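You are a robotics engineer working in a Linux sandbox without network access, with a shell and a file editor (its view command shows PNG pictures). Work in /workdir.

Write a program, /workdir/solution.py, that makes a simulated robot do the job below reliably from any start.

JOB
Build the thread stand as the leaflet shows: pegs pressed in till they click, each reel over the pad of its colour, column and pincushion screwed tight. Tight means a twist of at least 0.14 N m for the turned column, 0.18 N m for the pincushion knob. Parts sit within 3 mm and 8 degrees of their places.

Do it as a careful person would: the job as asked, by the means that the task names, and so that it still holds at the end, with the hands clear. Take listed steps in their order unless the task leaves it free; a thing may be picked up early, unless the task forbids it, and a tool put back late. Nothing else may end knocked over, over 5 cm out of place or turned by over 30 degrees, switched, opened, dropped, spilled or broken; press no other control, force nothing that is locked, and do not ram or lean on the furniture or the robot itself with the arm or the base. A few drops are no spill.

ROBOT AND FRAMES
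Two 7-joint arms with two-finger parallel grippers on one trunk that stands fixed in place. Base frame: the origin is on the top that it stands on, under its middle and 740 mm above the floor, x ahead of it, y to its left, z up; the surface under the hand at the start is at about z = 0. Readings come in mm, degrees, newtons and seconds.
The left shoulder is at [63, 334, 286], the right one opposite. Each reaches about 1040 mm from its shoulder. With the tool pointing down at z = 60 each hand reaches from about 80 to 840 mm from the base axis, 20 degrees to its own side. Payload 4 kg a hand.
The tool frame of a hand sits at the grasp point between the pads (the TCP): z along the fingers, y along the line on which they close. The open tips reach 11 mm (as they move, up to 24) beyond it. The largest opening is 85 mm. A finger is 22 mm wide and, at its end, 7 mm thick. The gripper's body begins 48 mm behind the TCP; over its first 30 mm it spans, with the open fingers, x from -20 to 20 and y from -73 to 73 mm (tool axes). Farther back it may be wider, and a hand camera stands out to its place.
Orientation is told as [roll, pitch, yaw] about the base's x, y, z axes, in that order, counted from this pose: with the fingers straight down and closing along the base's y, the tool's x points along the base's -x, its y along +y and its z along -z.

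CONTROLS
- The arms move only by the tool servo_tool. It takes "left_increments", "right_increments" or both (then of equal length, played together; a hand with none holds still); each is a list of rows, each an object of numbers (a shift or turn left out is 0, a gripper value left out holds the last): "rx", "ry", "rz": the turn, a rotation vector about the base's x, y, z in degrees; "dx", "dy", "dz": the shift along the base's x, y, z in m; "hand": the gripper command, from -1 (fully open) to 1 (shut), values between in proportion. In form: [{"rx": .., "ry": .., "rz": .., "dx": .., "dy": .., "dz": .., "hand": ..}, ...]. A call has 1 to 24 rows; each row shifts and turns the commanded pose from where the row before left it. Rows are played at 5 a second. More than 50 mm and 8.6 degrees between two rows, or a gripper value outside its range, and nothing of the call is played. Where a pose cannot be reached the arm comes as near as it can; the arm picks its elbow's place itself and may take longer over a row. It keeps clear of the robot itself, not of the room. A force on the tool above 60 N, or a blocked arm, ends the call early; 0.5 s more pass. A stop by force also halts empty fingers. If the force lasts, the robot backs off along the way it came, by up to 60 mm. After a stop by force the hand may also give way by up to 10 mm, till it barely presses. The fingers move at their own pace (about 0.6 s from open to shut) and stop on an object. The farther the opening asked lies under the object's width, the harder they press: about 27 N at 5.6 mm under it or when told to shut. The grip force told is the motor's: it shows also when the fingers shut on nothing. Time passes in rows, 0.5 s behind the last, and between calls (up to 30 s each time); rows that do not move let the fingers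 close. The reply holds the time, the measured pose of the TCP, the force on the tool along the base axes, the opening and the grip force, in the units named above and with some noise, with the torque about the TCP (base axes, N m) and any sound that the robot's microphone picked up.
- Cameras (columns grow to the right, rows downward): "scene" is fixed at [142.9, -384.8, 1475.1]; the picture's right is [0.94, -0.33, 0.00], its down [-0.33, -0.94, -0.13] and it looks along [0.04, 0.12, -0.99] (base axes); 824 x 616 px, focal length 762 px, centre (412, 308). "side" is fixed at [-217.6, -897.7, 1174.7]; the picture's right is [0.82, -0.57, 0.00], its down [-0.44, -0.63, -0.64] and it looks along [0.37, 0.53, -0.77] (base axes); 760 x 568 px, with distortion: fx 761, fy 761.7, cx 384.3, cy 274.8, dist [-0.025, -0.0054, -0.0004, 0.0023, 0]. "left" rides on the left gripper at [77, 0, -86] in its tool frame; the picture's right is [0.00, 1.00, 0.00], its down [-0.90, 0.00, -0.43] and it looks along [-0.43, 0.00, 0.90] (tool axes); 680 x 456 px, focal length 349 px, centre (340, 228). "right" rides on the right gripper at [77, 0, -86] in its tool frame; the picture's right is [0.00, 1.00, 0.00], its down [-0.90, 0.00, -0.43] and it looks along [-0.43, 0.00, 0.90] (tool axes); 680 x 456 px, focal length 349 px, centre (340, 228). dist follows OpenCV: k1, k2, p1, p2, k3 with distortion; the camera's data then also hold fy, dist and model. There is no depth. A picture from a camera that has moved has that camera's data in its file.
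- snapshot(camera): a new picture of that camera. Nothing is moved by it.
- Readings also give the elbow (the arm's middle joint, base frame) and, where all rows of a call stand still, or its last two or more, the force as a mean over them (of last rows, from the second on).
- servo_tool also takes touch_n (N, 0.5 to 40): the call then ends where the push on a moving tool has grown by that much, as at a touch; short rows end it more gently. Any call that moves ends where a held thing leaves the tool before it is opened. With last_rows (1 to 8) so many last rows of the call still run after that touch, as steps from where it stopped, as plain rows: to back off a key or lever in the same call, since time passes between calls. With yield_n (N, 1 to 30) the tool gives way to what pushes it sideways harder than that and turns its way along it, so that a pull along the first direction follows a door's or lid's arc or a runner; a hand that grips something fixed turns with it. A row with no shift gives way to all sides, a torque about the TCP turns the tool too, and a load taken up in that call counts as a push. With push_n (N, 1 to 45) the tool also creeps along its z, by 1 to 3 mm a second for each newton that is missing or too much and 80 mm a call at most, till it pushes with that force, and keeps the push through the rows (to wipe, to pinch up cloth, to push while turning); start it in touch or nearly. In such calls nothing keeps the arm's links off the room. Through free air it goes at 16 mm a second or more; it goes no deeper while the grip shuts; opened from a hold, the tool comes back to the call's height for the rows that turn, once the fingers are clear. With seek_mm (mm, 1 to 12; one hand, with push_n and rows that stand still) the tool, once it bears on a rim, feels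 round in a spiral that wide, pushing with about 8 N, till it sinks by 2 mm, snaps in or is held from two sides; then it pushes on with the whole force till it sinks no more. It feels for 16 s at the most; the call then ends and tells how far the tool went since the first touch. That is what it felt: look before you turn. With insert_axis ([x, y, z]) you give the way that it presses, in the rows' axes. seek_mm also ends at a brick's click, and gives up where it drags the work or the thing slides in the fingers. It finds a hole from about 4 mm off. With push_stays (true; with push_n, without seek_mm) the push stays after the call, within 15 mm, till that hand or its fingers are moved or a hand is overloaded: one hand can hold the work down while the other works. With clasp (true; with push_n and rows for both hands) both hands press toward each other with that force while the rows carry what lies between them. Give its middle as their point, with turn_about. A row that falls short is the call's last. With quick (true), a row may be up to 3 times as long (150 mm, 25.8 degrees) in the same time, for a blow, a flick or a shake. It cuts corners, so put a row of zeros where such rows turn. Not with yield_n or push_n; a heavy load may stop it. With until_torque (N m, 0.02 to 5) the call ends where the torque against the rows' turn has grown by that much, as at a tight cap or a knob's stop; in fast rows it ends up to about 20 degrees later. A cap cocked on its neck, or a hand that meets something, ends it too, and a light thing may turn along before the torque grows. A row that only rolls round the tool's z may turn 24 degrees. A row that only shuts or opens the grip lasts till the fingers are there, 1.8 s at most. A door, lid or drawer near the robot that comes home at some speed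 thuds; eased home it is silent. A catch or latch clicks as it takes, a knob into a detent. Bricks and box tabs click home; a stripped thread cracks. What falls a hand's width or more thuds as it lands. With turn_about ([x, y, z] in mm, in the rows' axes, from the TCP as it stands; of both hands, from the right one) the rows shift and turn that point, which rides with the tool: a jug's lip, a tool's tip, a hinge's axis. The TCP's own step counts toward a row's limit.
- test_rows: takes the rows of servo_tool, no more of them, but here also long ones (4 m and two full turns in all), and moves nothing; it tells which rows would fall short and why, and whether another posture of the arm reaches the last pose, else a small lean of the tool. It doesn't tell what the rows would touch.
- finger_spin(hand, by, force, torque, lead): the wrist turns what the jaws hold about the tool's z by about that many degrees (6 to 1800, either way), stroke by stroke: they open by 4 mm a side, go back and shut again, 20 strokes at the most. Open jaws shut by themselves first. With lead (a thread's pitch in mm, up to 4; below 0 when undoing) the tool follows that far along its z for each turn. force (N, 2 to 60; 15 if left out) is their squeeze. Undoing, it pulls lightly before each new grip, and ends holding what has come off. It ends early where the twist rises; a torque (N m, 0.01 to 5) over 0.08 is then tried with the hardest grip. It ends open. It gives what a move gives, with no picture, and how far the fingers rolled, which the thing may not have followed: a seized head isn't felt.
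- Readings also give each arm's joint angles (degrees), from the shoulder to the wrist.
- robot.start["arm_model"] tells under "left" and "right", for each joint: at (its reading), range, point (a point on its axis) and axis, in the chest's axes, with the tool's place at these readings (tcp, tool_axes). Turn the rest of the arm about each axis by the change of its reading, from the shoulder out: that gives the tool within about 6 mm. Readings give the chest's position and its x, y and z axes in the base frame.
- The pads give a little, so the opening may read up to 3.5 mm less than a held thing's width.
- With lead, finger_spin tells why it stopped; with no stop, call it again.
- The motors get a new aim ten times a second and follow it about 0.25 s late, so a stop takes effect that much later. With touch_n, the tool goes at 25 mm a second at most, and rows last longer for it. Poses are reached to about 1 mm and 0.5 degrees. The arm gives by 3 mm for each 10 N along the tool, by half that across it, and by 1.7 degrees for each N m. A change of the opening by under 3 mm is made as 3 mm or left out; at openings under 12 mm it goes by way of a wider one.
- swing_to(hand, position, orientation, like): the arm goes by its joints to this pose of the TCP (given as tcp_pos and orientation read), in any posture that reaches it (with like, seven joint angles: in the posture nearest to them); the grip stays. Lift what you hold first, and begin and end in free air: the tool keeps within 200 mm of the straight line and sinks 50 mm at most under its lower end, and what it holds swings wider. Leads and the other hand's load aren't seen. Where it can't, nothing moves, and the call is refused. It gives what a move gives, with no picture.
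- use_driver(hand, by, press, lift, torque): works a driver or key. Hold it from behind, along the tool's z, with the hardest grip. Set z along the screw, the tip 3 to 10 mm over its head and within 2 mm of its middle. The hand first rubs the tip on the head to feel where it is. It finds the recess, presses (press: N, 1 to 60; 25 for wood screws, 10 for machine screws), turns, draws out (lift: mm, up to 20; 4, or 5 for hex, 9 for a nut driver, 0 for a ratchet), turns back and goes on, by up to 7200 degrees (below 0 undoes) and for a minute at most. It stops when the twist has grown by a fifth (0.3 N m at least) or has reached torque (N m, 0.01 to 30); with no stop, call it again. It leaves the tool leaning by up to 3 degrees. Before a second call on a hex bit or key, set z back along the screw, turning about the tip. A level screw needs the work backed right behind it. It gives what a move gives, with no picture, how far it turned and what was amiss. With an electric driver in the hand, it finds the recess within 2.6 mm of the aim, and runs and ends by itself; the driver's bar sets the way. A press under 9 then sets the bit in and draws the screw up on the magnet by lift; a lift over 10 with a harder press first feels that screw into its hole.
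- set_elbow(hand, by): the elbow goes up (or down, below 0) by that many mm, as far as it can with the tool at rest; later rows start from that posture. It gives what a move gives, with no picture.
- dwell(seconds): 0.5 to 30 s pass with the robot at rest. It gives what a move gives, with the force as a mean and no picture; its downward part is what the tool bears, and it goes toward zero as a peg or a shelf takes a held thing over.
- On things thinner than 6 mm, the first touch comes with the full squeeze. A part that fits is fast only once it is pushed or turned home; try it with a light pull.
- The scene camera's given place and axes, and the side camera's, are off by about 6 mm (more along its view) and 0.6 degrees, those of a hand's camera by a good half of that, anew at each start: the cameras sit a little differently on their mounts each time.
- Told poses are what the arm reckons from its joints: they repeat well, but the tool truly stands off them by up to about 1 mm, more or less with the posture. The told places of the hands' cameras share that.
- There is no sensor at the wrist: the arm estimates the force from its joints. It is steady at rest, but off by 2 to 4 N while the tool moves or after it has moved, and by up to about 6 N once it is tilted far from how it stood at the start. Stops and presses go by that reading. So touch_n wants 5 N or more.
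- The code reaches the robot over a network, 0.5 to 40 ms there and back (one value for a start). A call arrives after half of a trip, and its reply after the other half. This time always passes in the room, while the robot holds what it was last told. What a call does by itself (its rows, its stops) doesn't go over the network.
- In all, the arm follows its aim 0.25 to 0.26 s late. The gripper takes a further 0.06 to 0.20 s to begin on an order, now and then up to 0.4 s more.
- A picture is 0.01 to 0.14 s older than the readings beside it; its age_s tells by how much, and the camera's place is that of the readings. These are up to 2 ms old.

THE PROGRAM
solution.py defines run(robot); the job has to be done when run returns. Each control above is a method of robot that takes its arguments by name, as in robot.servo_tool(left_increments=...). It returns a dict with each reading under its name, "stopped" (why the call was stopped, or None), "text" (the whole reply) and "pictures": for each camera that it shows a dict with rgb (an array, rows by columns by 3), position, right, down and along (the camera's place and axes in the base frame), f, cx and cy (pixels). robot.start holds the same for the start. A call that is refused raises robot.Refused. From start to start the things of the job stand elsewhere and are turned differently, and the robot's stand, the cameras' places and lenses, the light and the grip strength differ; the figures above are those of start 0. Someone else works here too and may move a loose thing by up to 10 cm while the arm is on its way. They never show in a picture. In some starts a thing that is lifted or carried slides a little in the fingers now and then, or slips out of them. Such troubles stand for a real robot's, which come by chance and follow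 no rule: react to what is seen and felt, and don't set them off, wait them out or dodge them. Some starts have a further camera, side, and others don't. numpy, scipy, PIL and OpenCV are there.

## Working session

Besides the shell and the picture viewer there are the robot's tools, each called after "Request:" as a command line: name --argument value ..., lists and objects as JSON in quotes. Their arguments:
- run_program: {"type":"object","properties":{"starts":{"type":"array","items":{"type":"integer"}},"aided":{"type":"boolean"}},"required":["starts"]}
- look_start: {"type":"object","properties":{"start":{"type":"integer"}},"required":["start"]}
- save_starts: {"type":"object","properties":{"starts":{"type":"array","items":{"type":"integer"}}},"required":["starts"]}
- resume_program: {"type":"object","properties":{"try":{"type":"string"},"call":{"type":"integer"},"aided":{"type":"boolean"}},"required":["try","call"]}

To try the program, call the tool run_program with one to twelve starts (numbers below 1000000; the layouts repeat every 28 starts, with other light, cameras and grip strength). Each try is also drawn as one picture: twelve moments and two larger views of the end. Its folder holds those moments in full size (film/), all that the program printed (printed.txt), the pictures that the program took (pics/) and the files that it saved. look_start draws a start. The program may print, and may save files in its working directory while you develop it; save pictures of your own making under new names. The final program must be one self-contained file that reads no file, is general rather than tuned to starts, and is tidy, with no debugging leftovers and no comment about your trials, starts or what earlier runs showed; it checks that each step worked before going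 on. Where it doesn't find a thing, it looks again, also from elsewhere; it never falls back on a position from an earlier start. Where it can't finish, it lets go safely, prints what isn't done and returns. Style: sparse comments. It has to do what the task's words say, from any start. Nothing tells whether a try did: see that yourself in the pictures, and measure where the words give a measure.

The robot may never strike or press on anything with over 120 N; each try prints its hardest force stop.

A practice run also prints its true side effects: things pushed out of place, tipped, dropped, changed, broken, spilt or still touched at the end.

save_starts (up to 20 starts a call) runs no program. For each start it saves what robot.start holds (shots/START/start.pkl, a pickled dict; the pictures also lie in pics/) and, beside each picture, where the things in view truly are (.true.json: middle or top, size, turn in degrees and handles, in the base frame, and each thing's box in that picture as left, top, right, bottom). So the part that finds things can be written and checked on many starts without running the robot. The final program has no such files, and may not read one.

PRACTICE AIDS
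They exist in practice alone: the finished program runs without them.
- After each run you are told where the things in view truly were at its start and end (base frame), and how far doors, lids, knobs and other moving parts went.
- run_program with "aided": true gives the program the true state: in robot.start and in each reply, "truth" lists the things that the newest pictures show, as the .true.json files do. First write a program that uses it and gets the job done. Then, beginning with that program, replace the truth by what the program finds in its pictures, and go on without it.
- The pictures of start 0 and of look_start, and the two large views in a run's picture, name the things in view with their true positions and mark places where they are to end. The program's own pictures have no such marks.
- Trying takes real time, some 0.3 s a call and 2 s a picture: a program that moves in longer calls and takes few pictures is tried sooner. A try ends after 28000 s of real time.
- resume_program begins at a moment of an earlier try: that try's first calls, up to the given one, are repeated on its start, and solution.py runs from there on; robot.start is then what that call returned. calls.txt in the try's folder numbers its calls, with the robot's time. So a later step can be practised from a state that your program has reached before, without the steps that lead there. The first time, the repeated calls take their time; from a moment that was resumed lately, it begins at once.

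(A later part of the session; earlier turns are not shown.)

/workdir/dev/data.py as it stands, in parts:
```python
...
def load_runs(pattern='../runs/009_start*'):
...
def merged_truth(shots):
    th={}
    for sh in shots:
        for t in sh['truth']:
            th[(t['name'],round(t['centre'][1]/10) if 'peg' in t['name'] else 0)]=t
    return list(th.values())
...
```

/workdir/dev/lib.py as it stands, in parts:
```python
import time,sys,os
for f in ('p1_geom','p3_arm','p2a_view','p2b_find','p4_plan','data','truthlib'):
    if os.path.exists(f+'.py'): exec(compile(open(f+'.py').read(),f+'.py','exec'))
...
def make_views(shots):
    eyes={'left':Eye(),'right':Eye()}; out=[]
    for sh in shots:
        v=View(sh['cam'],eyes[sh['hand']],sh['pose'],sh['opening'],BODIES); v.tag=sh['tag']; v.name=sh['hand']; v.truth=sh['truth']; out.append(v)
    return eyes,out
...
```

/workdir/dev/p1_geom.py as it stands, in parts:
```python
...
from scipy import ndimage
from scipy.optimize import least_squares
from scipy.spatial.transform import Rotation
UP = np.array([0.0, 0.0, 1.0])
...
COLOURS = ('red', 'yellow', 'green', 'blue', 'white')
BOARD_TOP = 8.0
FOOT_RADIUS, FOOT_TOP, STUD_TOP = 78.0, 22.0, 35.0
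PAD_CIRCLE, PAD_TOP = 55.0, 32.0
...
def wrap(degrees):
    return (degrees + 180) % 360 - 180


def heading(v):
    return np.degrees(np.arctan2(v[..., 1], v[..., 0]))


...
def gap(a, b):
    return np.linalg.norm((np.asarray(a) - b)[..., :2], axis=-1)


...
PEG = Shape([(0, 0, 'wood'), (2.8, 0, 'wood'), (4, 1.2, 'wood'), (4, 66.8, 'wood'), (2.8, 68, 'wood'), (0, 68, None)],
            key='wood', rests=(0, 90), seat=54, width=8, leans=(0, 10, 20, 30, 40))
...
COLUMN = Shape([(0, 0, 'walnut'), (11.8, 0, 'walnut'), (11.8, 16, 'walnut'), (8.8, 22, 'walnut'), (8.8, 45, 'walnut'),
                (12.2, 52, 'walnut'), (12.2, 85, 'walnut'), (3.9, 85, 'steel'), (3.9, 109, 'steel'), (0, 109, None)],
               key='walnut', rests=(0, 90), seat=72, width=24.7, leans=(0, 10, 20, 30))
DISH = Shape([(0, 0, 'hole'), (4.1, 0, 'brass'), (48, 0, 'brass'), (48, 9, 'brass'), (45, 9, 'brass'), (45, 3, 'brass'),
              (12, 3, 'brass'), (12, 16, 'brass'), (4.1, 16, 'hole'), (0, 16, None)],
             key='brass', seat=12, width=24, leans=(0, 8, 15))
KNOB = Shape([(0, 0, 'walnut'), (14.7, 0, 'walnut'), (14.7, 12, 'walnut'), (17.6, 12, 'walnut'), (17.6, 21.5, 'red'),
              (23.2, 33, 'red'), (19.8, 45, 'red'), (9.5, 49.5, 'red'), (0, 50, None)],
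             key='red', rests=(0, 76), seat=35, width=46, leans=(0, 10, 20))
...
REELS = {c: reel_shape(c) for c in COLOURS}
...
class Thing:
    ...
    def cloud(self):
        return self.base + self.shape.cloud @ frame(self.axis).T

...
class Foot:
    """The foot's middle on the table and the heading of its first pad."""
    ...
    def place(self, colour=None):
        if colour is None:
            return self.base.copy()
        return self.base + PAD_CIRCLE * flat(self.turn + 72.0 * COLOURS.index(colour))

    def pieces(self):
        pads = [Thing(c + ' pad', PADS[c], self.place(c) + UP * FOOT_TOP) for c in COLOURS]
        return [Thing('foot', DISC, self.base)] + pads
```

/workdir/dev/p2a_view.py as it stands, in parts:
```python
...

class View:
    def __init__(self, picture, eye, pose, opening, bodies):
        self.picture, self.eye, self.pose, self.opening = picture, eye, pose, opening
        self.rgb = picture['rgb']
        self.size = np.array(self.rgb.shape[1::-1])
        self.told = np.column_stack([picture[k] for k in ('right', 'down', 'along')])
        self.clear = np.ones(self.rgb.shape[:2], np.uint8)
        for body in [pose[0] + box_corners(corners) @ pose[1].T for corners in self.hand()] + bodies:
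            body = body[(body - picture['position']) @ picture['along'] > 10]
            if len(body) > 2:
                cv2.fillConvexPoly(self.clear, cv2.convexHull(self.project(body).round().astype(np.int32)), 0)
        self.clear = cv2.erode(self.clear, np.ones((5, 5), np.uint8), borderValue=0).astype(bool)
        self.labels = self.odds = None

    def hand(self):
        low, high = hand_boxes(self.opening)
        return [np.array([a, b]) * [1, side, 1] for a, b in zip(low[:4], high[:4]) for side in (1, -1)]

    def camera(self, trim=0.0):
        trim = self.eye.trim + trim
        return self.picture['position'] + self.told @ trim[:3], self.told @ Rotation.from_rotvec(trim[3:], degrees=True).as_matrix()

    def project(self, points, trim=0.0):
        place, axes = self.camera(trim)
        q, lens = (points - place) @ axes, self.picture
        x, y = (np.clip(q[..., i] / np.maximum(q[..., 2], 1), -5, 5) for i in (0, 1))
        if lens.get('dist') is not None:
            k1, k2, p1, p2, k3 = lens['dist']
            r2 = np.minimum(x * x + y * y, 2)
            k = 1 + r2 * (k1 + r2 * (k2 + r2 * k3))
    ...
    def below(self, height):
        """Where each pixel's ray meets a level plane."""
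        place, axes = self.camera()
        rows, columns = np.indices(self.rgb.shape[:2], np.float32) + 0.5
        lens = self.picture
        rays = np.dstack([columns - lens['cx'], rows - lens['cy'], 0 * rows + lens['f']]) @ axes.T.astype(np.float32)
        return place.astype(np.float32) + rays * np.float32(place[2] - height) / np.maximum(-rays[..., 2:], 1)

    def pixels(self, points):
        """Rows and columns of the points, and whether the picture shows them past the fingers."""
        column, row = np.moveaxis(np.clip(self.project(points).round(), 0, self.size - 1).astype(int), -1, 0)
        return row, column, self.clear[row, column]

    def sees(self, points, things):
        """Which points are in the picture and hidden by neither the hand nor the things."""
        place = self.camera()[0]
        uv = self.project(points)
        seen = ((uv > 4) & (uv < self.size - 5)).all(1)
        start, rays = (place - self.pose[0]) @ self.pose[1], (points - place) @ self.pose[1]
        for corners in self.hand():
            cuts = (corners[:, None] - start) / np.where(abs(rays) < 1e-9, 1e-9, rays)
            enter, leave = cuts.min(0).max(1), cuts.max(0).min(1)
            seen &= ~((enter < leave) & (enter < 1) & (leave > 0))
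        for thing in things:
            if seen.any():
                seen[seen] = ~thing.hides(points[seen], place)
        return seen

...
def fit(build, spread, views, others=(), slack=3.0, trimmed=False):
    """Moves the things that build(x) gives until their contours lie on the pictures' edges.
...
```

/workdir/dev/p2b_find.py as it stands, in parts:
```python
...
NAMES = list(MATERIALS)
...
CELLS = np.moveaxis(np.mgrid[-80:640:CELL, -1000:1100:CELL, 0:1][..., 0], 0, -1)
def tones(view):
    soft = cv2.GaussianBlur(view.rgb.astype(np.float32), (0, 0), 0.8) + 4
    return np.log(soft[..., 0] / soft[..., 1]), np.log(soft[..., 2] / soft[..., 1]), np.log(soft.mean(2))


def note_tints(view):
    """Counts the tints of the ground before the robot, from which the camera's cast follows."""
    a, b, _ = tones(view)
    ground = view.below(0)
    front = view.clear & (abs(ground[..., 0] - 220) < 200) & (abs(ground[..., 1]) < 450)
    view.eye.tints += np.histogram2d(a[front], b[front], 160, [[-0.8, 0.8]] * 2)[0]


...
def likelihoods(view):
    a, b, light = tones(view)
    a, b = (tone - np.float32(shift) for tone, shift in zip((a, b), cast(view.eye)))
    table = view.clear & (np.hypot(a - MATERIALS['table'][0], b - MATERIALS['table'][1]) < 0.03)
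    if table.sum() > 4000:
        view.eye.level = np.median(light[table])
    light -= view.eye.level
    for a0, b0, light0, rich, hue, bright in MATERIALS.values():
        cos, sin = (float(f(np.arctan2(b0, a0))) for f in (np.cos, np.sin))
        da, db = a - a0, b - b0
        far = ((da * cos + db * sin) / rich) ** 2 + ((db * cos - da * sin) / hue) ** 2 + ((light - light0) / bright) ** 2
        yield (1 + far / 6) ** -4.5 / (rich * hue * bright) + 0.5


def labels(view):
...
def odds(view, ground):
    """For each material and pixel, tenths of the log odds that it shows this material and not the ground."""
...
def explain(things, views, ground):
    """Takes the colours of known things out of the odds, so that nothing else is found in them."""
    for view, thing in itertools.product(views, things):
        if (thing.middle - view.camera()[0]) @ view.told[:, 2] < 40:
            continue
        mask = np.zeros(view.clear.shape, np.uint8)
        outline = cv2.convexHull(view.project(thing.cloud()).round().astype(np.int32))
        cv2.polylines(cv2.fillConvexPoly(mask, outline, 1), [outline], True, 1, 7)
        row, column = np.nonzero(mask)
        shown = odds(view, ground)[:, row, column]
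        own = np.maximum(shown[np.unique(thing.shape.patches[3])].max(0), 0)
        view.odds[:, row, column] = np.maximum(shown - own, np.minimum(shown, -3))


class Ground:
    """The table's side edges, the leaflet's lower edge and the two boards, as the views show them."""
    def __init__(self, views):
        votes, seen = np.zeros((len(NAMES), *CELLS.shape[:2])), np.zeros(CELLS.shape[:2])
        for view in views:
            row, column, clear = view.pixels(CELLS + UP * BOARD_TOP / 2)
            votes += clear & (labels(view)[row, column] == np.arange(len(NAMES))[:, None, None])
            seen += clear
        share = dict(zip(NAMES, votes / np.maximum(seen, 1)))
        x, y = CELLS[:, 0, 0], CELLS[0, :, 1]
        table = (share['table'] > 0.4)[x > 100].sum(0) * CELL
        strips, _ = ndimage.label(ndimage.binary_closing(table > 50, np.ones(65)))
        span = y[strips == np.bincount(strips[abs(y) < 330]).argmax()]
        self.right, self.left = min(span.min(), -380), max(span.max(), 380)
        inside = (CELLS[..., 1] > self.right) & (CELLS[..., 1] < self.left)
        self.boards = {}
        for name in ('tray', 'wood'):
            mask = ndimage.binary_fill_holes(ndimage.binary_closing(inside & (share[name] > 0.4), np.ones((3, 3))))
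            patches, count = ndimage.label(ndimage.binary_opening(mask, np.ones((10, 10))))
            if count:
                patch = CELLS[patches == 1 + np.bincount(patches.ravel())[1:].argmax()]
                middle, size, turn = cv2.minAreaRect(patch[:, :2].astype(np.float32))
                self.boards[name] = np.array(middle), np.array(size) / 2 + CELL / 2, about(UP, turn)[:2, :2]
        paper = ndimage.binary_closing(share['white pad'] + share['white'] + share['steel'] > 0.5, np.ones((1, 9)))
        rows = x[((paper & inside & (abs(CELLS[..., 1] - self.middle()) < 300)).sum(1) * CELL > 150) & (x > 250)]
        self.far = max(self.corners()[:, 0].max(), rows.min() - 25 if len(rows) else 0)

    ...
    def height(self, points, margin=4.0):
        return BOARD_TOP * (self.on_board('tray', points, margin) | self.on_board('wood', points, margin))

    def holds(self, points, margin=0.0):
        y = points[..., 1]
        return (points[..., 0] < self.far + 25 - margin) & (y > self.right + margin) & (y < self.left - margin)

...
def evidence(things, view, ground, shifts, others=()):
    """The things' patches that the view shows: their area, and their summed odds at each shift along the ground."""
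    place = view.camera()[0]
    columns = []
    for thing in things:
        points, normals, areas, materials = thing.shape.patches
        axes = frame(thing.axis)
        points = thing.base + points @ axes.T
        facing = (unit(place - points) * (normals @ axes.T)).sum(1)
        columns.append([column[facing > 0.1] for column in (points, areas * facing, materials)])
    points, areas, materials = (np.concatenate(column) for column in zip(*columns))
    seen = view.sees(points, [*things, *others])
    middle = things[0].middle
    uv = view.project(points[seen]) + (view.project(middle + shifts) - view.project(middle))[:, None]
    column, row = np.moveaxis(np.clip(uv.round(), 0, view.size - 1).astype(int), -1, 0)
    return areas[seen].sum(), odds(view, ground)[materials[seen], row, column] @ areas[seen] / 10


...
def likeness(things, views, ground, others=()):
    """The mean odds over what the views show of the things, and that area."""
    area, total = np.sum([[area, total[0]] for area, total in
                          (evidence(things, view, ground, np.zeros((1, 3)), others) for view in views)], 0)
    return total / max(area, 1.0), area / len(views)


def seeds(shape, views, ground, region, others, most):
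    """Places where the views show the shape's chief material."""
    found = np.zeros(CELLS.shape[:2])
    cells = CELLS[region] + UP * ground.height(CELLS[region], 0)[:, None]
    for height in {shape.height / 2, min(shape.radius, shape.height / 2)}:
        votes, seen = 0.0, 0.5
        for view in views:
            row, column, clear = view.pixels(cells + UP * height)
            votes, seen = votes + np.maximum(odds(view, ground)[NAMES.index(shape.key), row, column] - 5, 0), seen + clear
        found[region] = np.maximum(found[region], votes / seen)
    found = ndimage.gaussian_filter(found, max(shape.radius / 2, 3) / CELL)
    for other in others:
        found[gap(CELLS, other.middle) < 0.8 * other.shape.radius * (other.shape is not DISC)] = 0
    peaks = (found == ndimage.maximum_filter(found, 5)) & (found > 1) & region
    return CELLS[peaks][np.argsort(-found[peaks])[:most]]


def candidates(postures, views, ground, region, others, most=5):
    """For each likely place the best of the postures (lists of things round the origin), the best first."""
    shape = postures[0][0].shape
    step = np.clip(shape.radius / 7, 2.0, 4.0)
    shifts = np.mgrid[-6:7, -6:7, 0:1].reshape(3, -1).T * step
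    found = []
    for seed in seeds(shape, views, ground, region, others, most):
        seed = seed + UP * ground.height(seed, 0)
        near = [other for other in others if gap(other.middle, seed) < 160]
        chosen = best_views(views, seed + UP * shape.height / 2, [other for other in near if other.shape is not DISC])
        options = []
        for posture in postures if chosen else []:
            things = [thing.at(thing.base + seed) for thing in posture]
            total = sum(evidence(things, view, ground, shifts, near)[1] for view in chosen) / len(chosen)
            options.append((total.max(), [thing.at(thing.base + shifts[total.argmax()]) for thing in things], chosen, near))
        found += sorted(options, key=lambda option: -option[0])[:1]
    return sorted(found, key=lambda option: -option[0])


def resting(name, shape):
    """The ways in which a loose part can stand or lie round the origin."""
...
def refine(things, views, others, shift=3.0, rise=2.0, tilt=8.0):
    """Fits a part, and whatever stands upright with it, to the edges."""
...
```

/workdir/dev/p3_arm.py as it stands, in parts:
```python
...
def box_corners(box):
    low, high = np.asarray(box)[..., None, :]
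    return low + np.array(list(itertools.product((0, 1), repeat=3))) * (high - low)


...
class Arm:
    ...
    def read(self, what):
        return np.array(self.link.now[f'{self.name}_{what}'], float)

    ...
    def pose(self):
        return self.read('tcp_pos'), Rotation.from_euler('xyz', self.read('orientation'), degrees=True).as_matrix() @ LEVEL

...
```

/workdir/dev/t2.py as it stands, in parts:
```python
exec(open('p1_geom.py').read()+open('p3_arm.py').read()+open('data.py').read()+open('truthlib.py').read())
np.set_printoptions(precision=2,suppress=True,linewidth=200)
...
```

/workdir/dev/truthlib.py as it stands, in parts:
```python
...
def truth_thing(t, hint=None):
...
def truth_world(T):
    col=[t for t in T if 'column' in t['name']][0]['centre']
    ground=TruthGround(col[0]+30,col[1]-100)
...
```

```bash
cd /workdir/dev; python - <<'E'
s=open('p2a_view.py').read()
old=s[s.index("class View:"):s.index("    def hand(self):")]
new='''class View:
    """A hand camera's picture. Its maps (clear, labels, odds) have half the picture's size."""

    def __init__(self, picture, eye, pose, opening, bodies):
        self.picture, self.eye, self.pose, self.opening = picture, eye, pose, opening
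        self.rgb = picture['rgb']
        self.size = np.array(self.rgb.shape[1::-1])
        self.told = np.column_stack([picture[k] for k in ('right', 'down', 'along')])
        fingers = [pose[0] + box_corners(corners) @ pose[1].T for corners in self.hand()]
        self.clear = ~self.silhouette(fingers + bodies, 3)
        self.clear[[0, -1]] = self.clear[:, [0, -1]] = False
        self.labels = self.odds = None

    def silhouette(self, bodies, border):
        mask = np.zeros(self.size[::-1] // 2, np.uint8)
        for body in bodies:
            body = body[(body - self.picture['position']) @ self.told[:, 2] > 10]
            if len(body) > 2:
                cv2.fillConvexPoly(mask, cv2.convexHull((self.project(body) // 2).astype(np.int32)), 1)
        return cv2.dilate(mask, np.ones((border, border), np.uint8)).astype(bool)

'''
s=s.replace(old,new)
s=s.replace("rows, columns = np.indices(self.rgb.shape[:2], np.float32) + 0.5","rows, columns = 2 * np.indices(self.clear.shape, np.float32) + 1")
old=s[s.index("    def pixels(self"):s.index("    def sees(")]
new='''    def cells(self, uv):
        """The maps' rows and columns at these picture points."""
        return tuple(np.moveaxis(np.clip((uv + 0.5) // 2, 0, self.size // 2 - 1).astype(int), -1, 0)[::-1])

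'''
s=s.replace(old,new)
open('p2a_view.py','w').write(s)

s=open('p2b_find.py').read()
s=s.replace("soft = cv2.GaussianBlur(view.rgb.astype(np.float32), (0, 0), 0.8) + 4","soft = cv2.resize(view.rgb.astype(np.float32), view.clear.shape[::-1], interpolation=cv2.INTER_AREA) + 4")
s=s.replace("if table.sum() > 4000:","if table.sum() > 1000:")
old=s[s.index("        if (thing.middle - view.camera()[0]) @"):s.index("        shown = odds(view, ground)[:, row")]
s=s.replace(old,"        row, column = np.nonzero(view.silhouette([thing.cloud()], 5))\n")
s=s.replace("""            row, column, clear = view.pixels(CELLS + UP * BOARD_TOP / 2)
            votes += clear & (labels(view)[row, column] == np.arange(len(NAMES))[:, None, None])
            seen += clear
""","""            cells = view.cells(view.project(CELLS + UP * BOARD_TOP / 2))
            votes += view.clear[cells] & (labels(view)[cells] == np.arange(len(NAMES))[:, None, None])
            seen += view.clear[cells]
""")
s=s.replace("""    uv = view.project(points[seen]) + (view.project(middle + shifts) - view.project(middle))[:, None]
    column, row = np.moveaxis(np.clip(uv.round(), 0, view.size - 1).astype(int), -1, 0)
""","""    row, column = view.cells(view.project(points[seen]) + (view.project(middle + shifts) - view.project(middle))[:, None])
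""")
s=s.replace("""    cells = CELLS[region] + UP * ground.height(CELLS[region], 0)[:, None]
""","""    places = CELLS[region] + UP * ground.height(CELLS[region], 0)[:, None]
""")
s=s.replace("""            row, column, clear = view.pixels(cells + UP * height)
            votes, seen = votes + np.maximum(odds(view, ground)[NAMES.index(shape.key), row, column] - 5, 0), seen + clear
""","""            cells = view.cells(view.project(places + UP * height))
            votes, seen = votes + np.maximum(odds(view, ground)[NAMES.index(shape.key)][cells] - 5, 0), seen + view.clear[cells]
""")
s+='''

def sightings(name, shape, views, ground, others, most=6):
    """The places that show such a part in colour and outline, the clearest first: its things, views and neighbours."""
    found = []
    for _, things, chosen, near in candidates(list(resting(name, shape)), views, ground, others, most):
        things, support = refine(things, chosen, near)
        like, area = likeness(things, chosen, ground, near)
        if support > (0.55 if shape is PEG else 0.45) and like > 0:
            found.append((support * (like + 0.5) * np.sqrt(area * len(chosen)), things, chosen, near))
    return distinct([entry[1:] for entry in sorted(found, key=lambda entry: -entry[0])])


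def distinct(found):
    kept = []
    for entry in found:
        part = entry[0][0]
        if all(gap(part.middle, other[0][0].middle) > part.shape.radius + 8 for other in kept):
            kept.append(entry)
    return kept


def sort_reels(colours, views, ground, others):
    """The reels of these colours; each colour goes to the reel that it suits best, given the rest."""
    found = distinct([entry for c in colours for entry in sightings(c + ' reel', REELS[c], views, ground, others)])
    reels = [[Thing(c + ' reel', REELS[c], things[0].base, things[0].axis) for c in colours] for things, _, _ in found]
    likes = np.array([[likeness([reel], chosen, ground, near)[0] for reel in row] for row, (_, chosen, near) in zip(reels, found)])
    pairs = zip(*linear_sum_assignment(likes, maximize=True)) if found else []
    return [reels[i][k] for i, k in pairs if likes[i, k] > max(0, likes[i].max() - 0.3)]
'''
s=s.replace("def seeds(shape, views, ground, region, others, most):","def seeds(shape, views, ground, others, most):")
s=s.replace("    found = np.zeros(CELLS.shape[:2])\n    places","    found, region = np.zeros(CELLS.shape[:2]), ground.holds(CELLS, 15) & (CELLS[..., 0] > -40)\n    places")
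s=s.replace("def candidates(postures, views, ground, region, others, most=5):","def candidates(postures, views, ground, others, most):")
s=s.replace("seeds(shape, views, ground, region, others, most):\n        seed","seeds(shape, views, ground, others, most):\n        seed")
open('p2b_find.py','w').write(s)

s=open('p1_geom.py').read()
s=s.replace("from scipy.optimize import least_squares","from scipy.optimize import linear_sum_assignment")
open('p1_geom.py','w').write(s)
E
cat > p2c_scene.py <<'E'


# ---------------------------------------------------------------- the scene

class Step:
    """A part and its pad (None: the middle); the heights at which it enters, comes to rest and is home."""

    def __init__(self, name, shape, pad, entry, rest, home=None, twist=None):
        self.name, self.shape, self.pad = name, shape, pad
        self.entry, self.rest, self.home, self.twist = entry, rest, home or rest, twist

    def __str__(self):
        return f'peg in the {self.pad} pad' if self.shape is PEG else self.name

    def on(self, foot, height):
        return Thing(self.name, self.shape, foot.place(self.pad) + UP * height)


STEPS = [*(Step('peg', PEG, c, PAD_TOP, FOOT_TOP) for c in COLOURS),
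         *(Step(c + ' reel', REELS[c], c, 90.0, PAD_TOP) for c in COLOURS),
         Step('column', COLUMN, None, STUD_TOP, 27.0, FOOT_TOP, twist=0.25),
         Step('dish', DISH, None, 131.0, 107.0),
         Step('knob', KNOB, None, 131.0, 130.0, 123.0, twist=0.35)]


class Scene:
    """Where things are believed to be. A loose part is a list: the part, then its socket if it has one."""

    def __init__(self):
        self.ground = self.foot = None
        self.loose, self.sockets, self.mounted = [], [], {}

    def stand(self, foot=None, without=None):
        foot = foot or self.foot
        return foot.pieces() + [step.on(foot, height) for step, height in self.mounted.items() if step is not without]

    def things(self, without=None):
        everything = self.stand() + self.sockets + [thing for part in self.loose for thing in part]
        return [thing for thing in everything if thing is not without]

    def near(self, thing, reach=170):
        return [other for other in self.things(thing) if gap(other.middle, thing.middle) < reach]

    def find_foot(self, views):
        turns = np.arange(0, 360, 15.0)
        postures = [self.stand(Foot([0, 0, 0], turn)) for turn in turns]
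        for _, things, chosen, _ in candidates(postures, views, self.ground, [], 2)[:1]:
            if likeness(things, chosen, self.ground)[0] > 0.7:
                self.foot = Foot(things[0].base, heading(things[1].base - things[0].base))
                self.fit_foot(chosen, slack=6.0)
                return True
        return False

    def fit_foot(self, views, others=(), slack=4.0, eye=None, without=None):
        """Corrects the foot's place, and the camera's if its eye is given; False if the foot is not there."""
        def foot(x):
            return Foot(self.foot.base + [x[0], x[1], 0], self.foot.turn + x[2])

        spread = [slack] * 3 + ([3, 3, 7, 0.35, 0.35, 0.35] if eye else [])
        x, _, support = fit(lambda x: self.stand(foot(x), without), spread, views, others, slack, trimmed=bool(eye))
        if support > 0.5:
            self.foot = foot(x)
            if eye:
                eye.trim = eye.trim + x[3:]
        return support > 0.5

    def find_parts(self, views, wanted):
        """Looks for the loose parts of the wanted steps."""
        self.loose, known = [], self.stand()
        explain(known, views, self.ground)

        def keep(parts):
            for part in parts:
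                self.loose.append(part)
                known.extend(part)
                explain(part, views, self.ground)

        def look_for(name, shape):
            count = sum(step.shape is shape for step in wanted)
            keep([entry[0] for entry in (sightings(name, shape, views, self.ground, known, count + 5) if count else [])[:count]])

        for name, shape in (('dish', DISH), ('knob', KNOB), ('column', COLUMN)):
            look_for(name, shape)
        keep([[reel] for reel in sort_reels([s.pad for s in wanted if s.shape in REELS.values()], views, self.ground, known)])
        look_for('peg', PEG)
E
sed -i "s/'p2b_find','p4_plan'/'p2b_find','p2c_scene','p4_plan'/" lib.py
cat > t11.py <<'E'
exec(open('lib.py').read())
def describe(t,T):
    best=None
    for x in T:
        y=truth_thing(x)
        if y is None: continue
        d=gap(y.middle,t.middle)
        if best is None or d<best[0]: best=(d,y,x)
    d,y,x=best
    return '%s%s(%.0f,%.0f/%d)'%(t.name[:4],'' if y.name==t.name and d<10 else '!!!!'+y.name,d,t.tilt,x['tilt'])
for s in sys.argv[1:]:
    shots=load_runs('../runs/009_start'+s)[int(s)]
    eyes,allviews=make_views(shots); T=merged_truth(shots)
    views=[v for v in allviews if v.tag[0]!='F']; t0=time.time()
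    for v in views: note_tints(v)
    S=Scene(); S.ground=G=Ground(views); ok=S.find_foot(views); foot,_,g=truth_world(T)
    print('==',s,ok,'R %d/%d L %d/%d far %d'%(G.right,g.right,G.left,g.left,G.far),S.foot.base-foot.base,'%.1f'%wrap(S.foot.turn-foot.turn),end=' ')
    for h in eyes:
        F=[v for v in allviews if v.tag[0]=='F' and v.name==h]
        print([S.fit_foot(F,slack=k,eye=eyes[h]) for k in (7,2)],(S.foot.base-foot.base)[:2],end=' ')
    S.find_parts(views,STEPS)
    print('\n',len(S.loose),*[describe(p[0],T) for p in S.loose],'%.0fs'%(time.time()-t0))
E
python t11.py 56 57 58 59 60 62 63 65 66 67
```

```text
== 56 True R -810/-800 L 485/500 far 495 [-2.29  0.43  0.  ] -0.2 [np.True_, np.True_] [-0.34 -0.34] [np.True_, np.True_] [ 0.01 -0.11] 
 13 dish(1,7/7) knob(1,1/0) colu(1,0/0) red (1,3/0) yell(3,2/0) gree(1,4/0) blue(1,1/0) whit(3,2/0) peg(1,0/0) peg(1,0/0) peg(1,0/0) peg(1,0/0) peg(1,0/0) 10s
== 57 True R -455/-450 L 835/850 far 445 [-0.75  0.35  0.  ] -0.5 [np.True_, np.True_] [1.47 0.39] [np.True_, np.True_] [ 0.9  -0.79] 
 13 dish(1,6/9) knob(3,1/0) colu(2,0/0) red (3,14/15) yell(2,1/0) gree(2,1/0) blue(2,0/0) whit(2,0/0) peg(2,1/0) peg(3,1/0) peg(2,0/0) peg(3,1/0) peg(2,0/0) 10s
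== 58 True R -705/-700 L 570/600 far 457 [-2. -1.  0.] 2.0 [np.True_, np.True_] [0.5  0.13] [np.True_, np.True_] [ 0.5  -1.11] 
 13 dish(2,0/0) knob(2,0/0) colu(1,1/0) red (1,0/0) yell(1,1/0) gree(1,0/0) blue(2,91/90) whit(2,91/90) peg(1,1/0) peg(0,0/0) peg(0,1/0) peg(1,1/0) peg(1,1/0) 10s
== 59 True R -515/-500 L 775/800 far 462 [-4.41 -1.08  0.  ] -0.1 [np.True_, np.True_] [ 0.51 -0.35] [np.True_, np.True_] [-0.32 -1.01] 
 13 dish(1,0/0) knob(1,1/0) colu(1,0/0) red (1,1/0) yell(3,1/0) gree(1,1/0) blue(1,91/90) whit(2,2/0) peg(1,0/0) peg(1,0/0) peg(1,0/0) peg(1,0/0) peg(1,0/0) 10s
== 60 True R -655/-650 L 620/650 far 412 [-0.05  4.87  0.  ] 0.5 [np.True_, np.True_] [-0.47 -1.08] [np.True_, np.True_] [-0.09  0.37] 
 13 dish(1,1/6) knob(0,1/0) colu(0,0/0) red (1,1/0) yell(1,2/0) gree(1,0/0) blue(1,1/0) whit(2,0/0) peg(0,0/0) peg(0,0/0) peg(0,0/0) peg(0,1/0) peg(0,1/0) 8s
== 62 True R -765/-750 L 530/550 far 415 [-3.94  2.28  0.  ] -0.4 [np.True_, np.True_] [-1.2   0.18] [np.True_, np.True_] [-0.85  1.67] 
 13 dish(1,0/0) knob(1,0/0) colu(1,0/0) red (0,1/0) yell(1,0/0) gree(1,90/90) blue(1,0/0) whit(1,0/0) peg(1,1/0) peg(1,0/0) peg(1,1/0) peg(1,0/0) peg(1,0/0) 9s
== 63 True R -760/-750 L 530/550 far 412 [-1.75  1.6   0.  ] 0.0 [np.True_, np.True_] [1.19 0.72] [np.True_, np.True_] [ 1.19 -0.47] 
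 13 dish(1,1/0) knob(1,0/0) colu(1,0/0) red (2,0/0) yell(2,1/0) gree(2,2/0) blue(1,0/0) whit(2,91/90) peg(2,0/0) peg(1,1/0) peg(2,0/0) peg(2,1/0) peg(1,1/0) 10s
== 65 True R -710/-700 L 575/600 far 465 [-1.63  0.21  0.  ] -0.3 [np.True_, np.True_] [ 0.94 -0.64] [np.True_, np.True_] [-0.66 -1.19] 
 13 dish(1,1/0) knob(2,1/0) colu(1,0/0) red (2,0/0) yell(1,0/0) gree(2,0/0) blue(2,1/0) whit(2,0/0) peg(1,1/0) peg(1,1/0) peg(1,1/0) peg(1,1/0) peg(2,1/0) 9s
== 66 True R -410/-400 L 880/900 far 360 [-1.67 -0.17  0.  ] 0.4 [np.True_, np.True_] [ 0.13 -0.17] [np.True_, np.True_] [ 0.42 -1.01] 
 13 dish(1,2/0) knob(1,1/0) colu(0,1/0) red (1,0/0) yell(0,91/90) gree(1,1/0) blue(0,1/0) whit(0,1/0) peg(1,1/0) peg(1,1/0) peg(1,1/0) peg(1,0/0) peg(1,1/0) 9s
== 67 True R -760/-750 L 530/550 far 425 [-2.  0.  0.] 6.0 [np.True_, np.True_] [ 0.1  -0.19] [np.True_, np.True_] [-1.38 -0.44] 
 13 dish(1,1/0) knob(1,0/0) colu(1,0/0) red (1,0/0) yell(0,0/0) gree(1,1/0) blue(0,1/0) whit(0,14/15) peg(1,1/0) peg(1,0/0) peg(1,1/0) peg(1,0/0) peg(1,0/0) 7s
```

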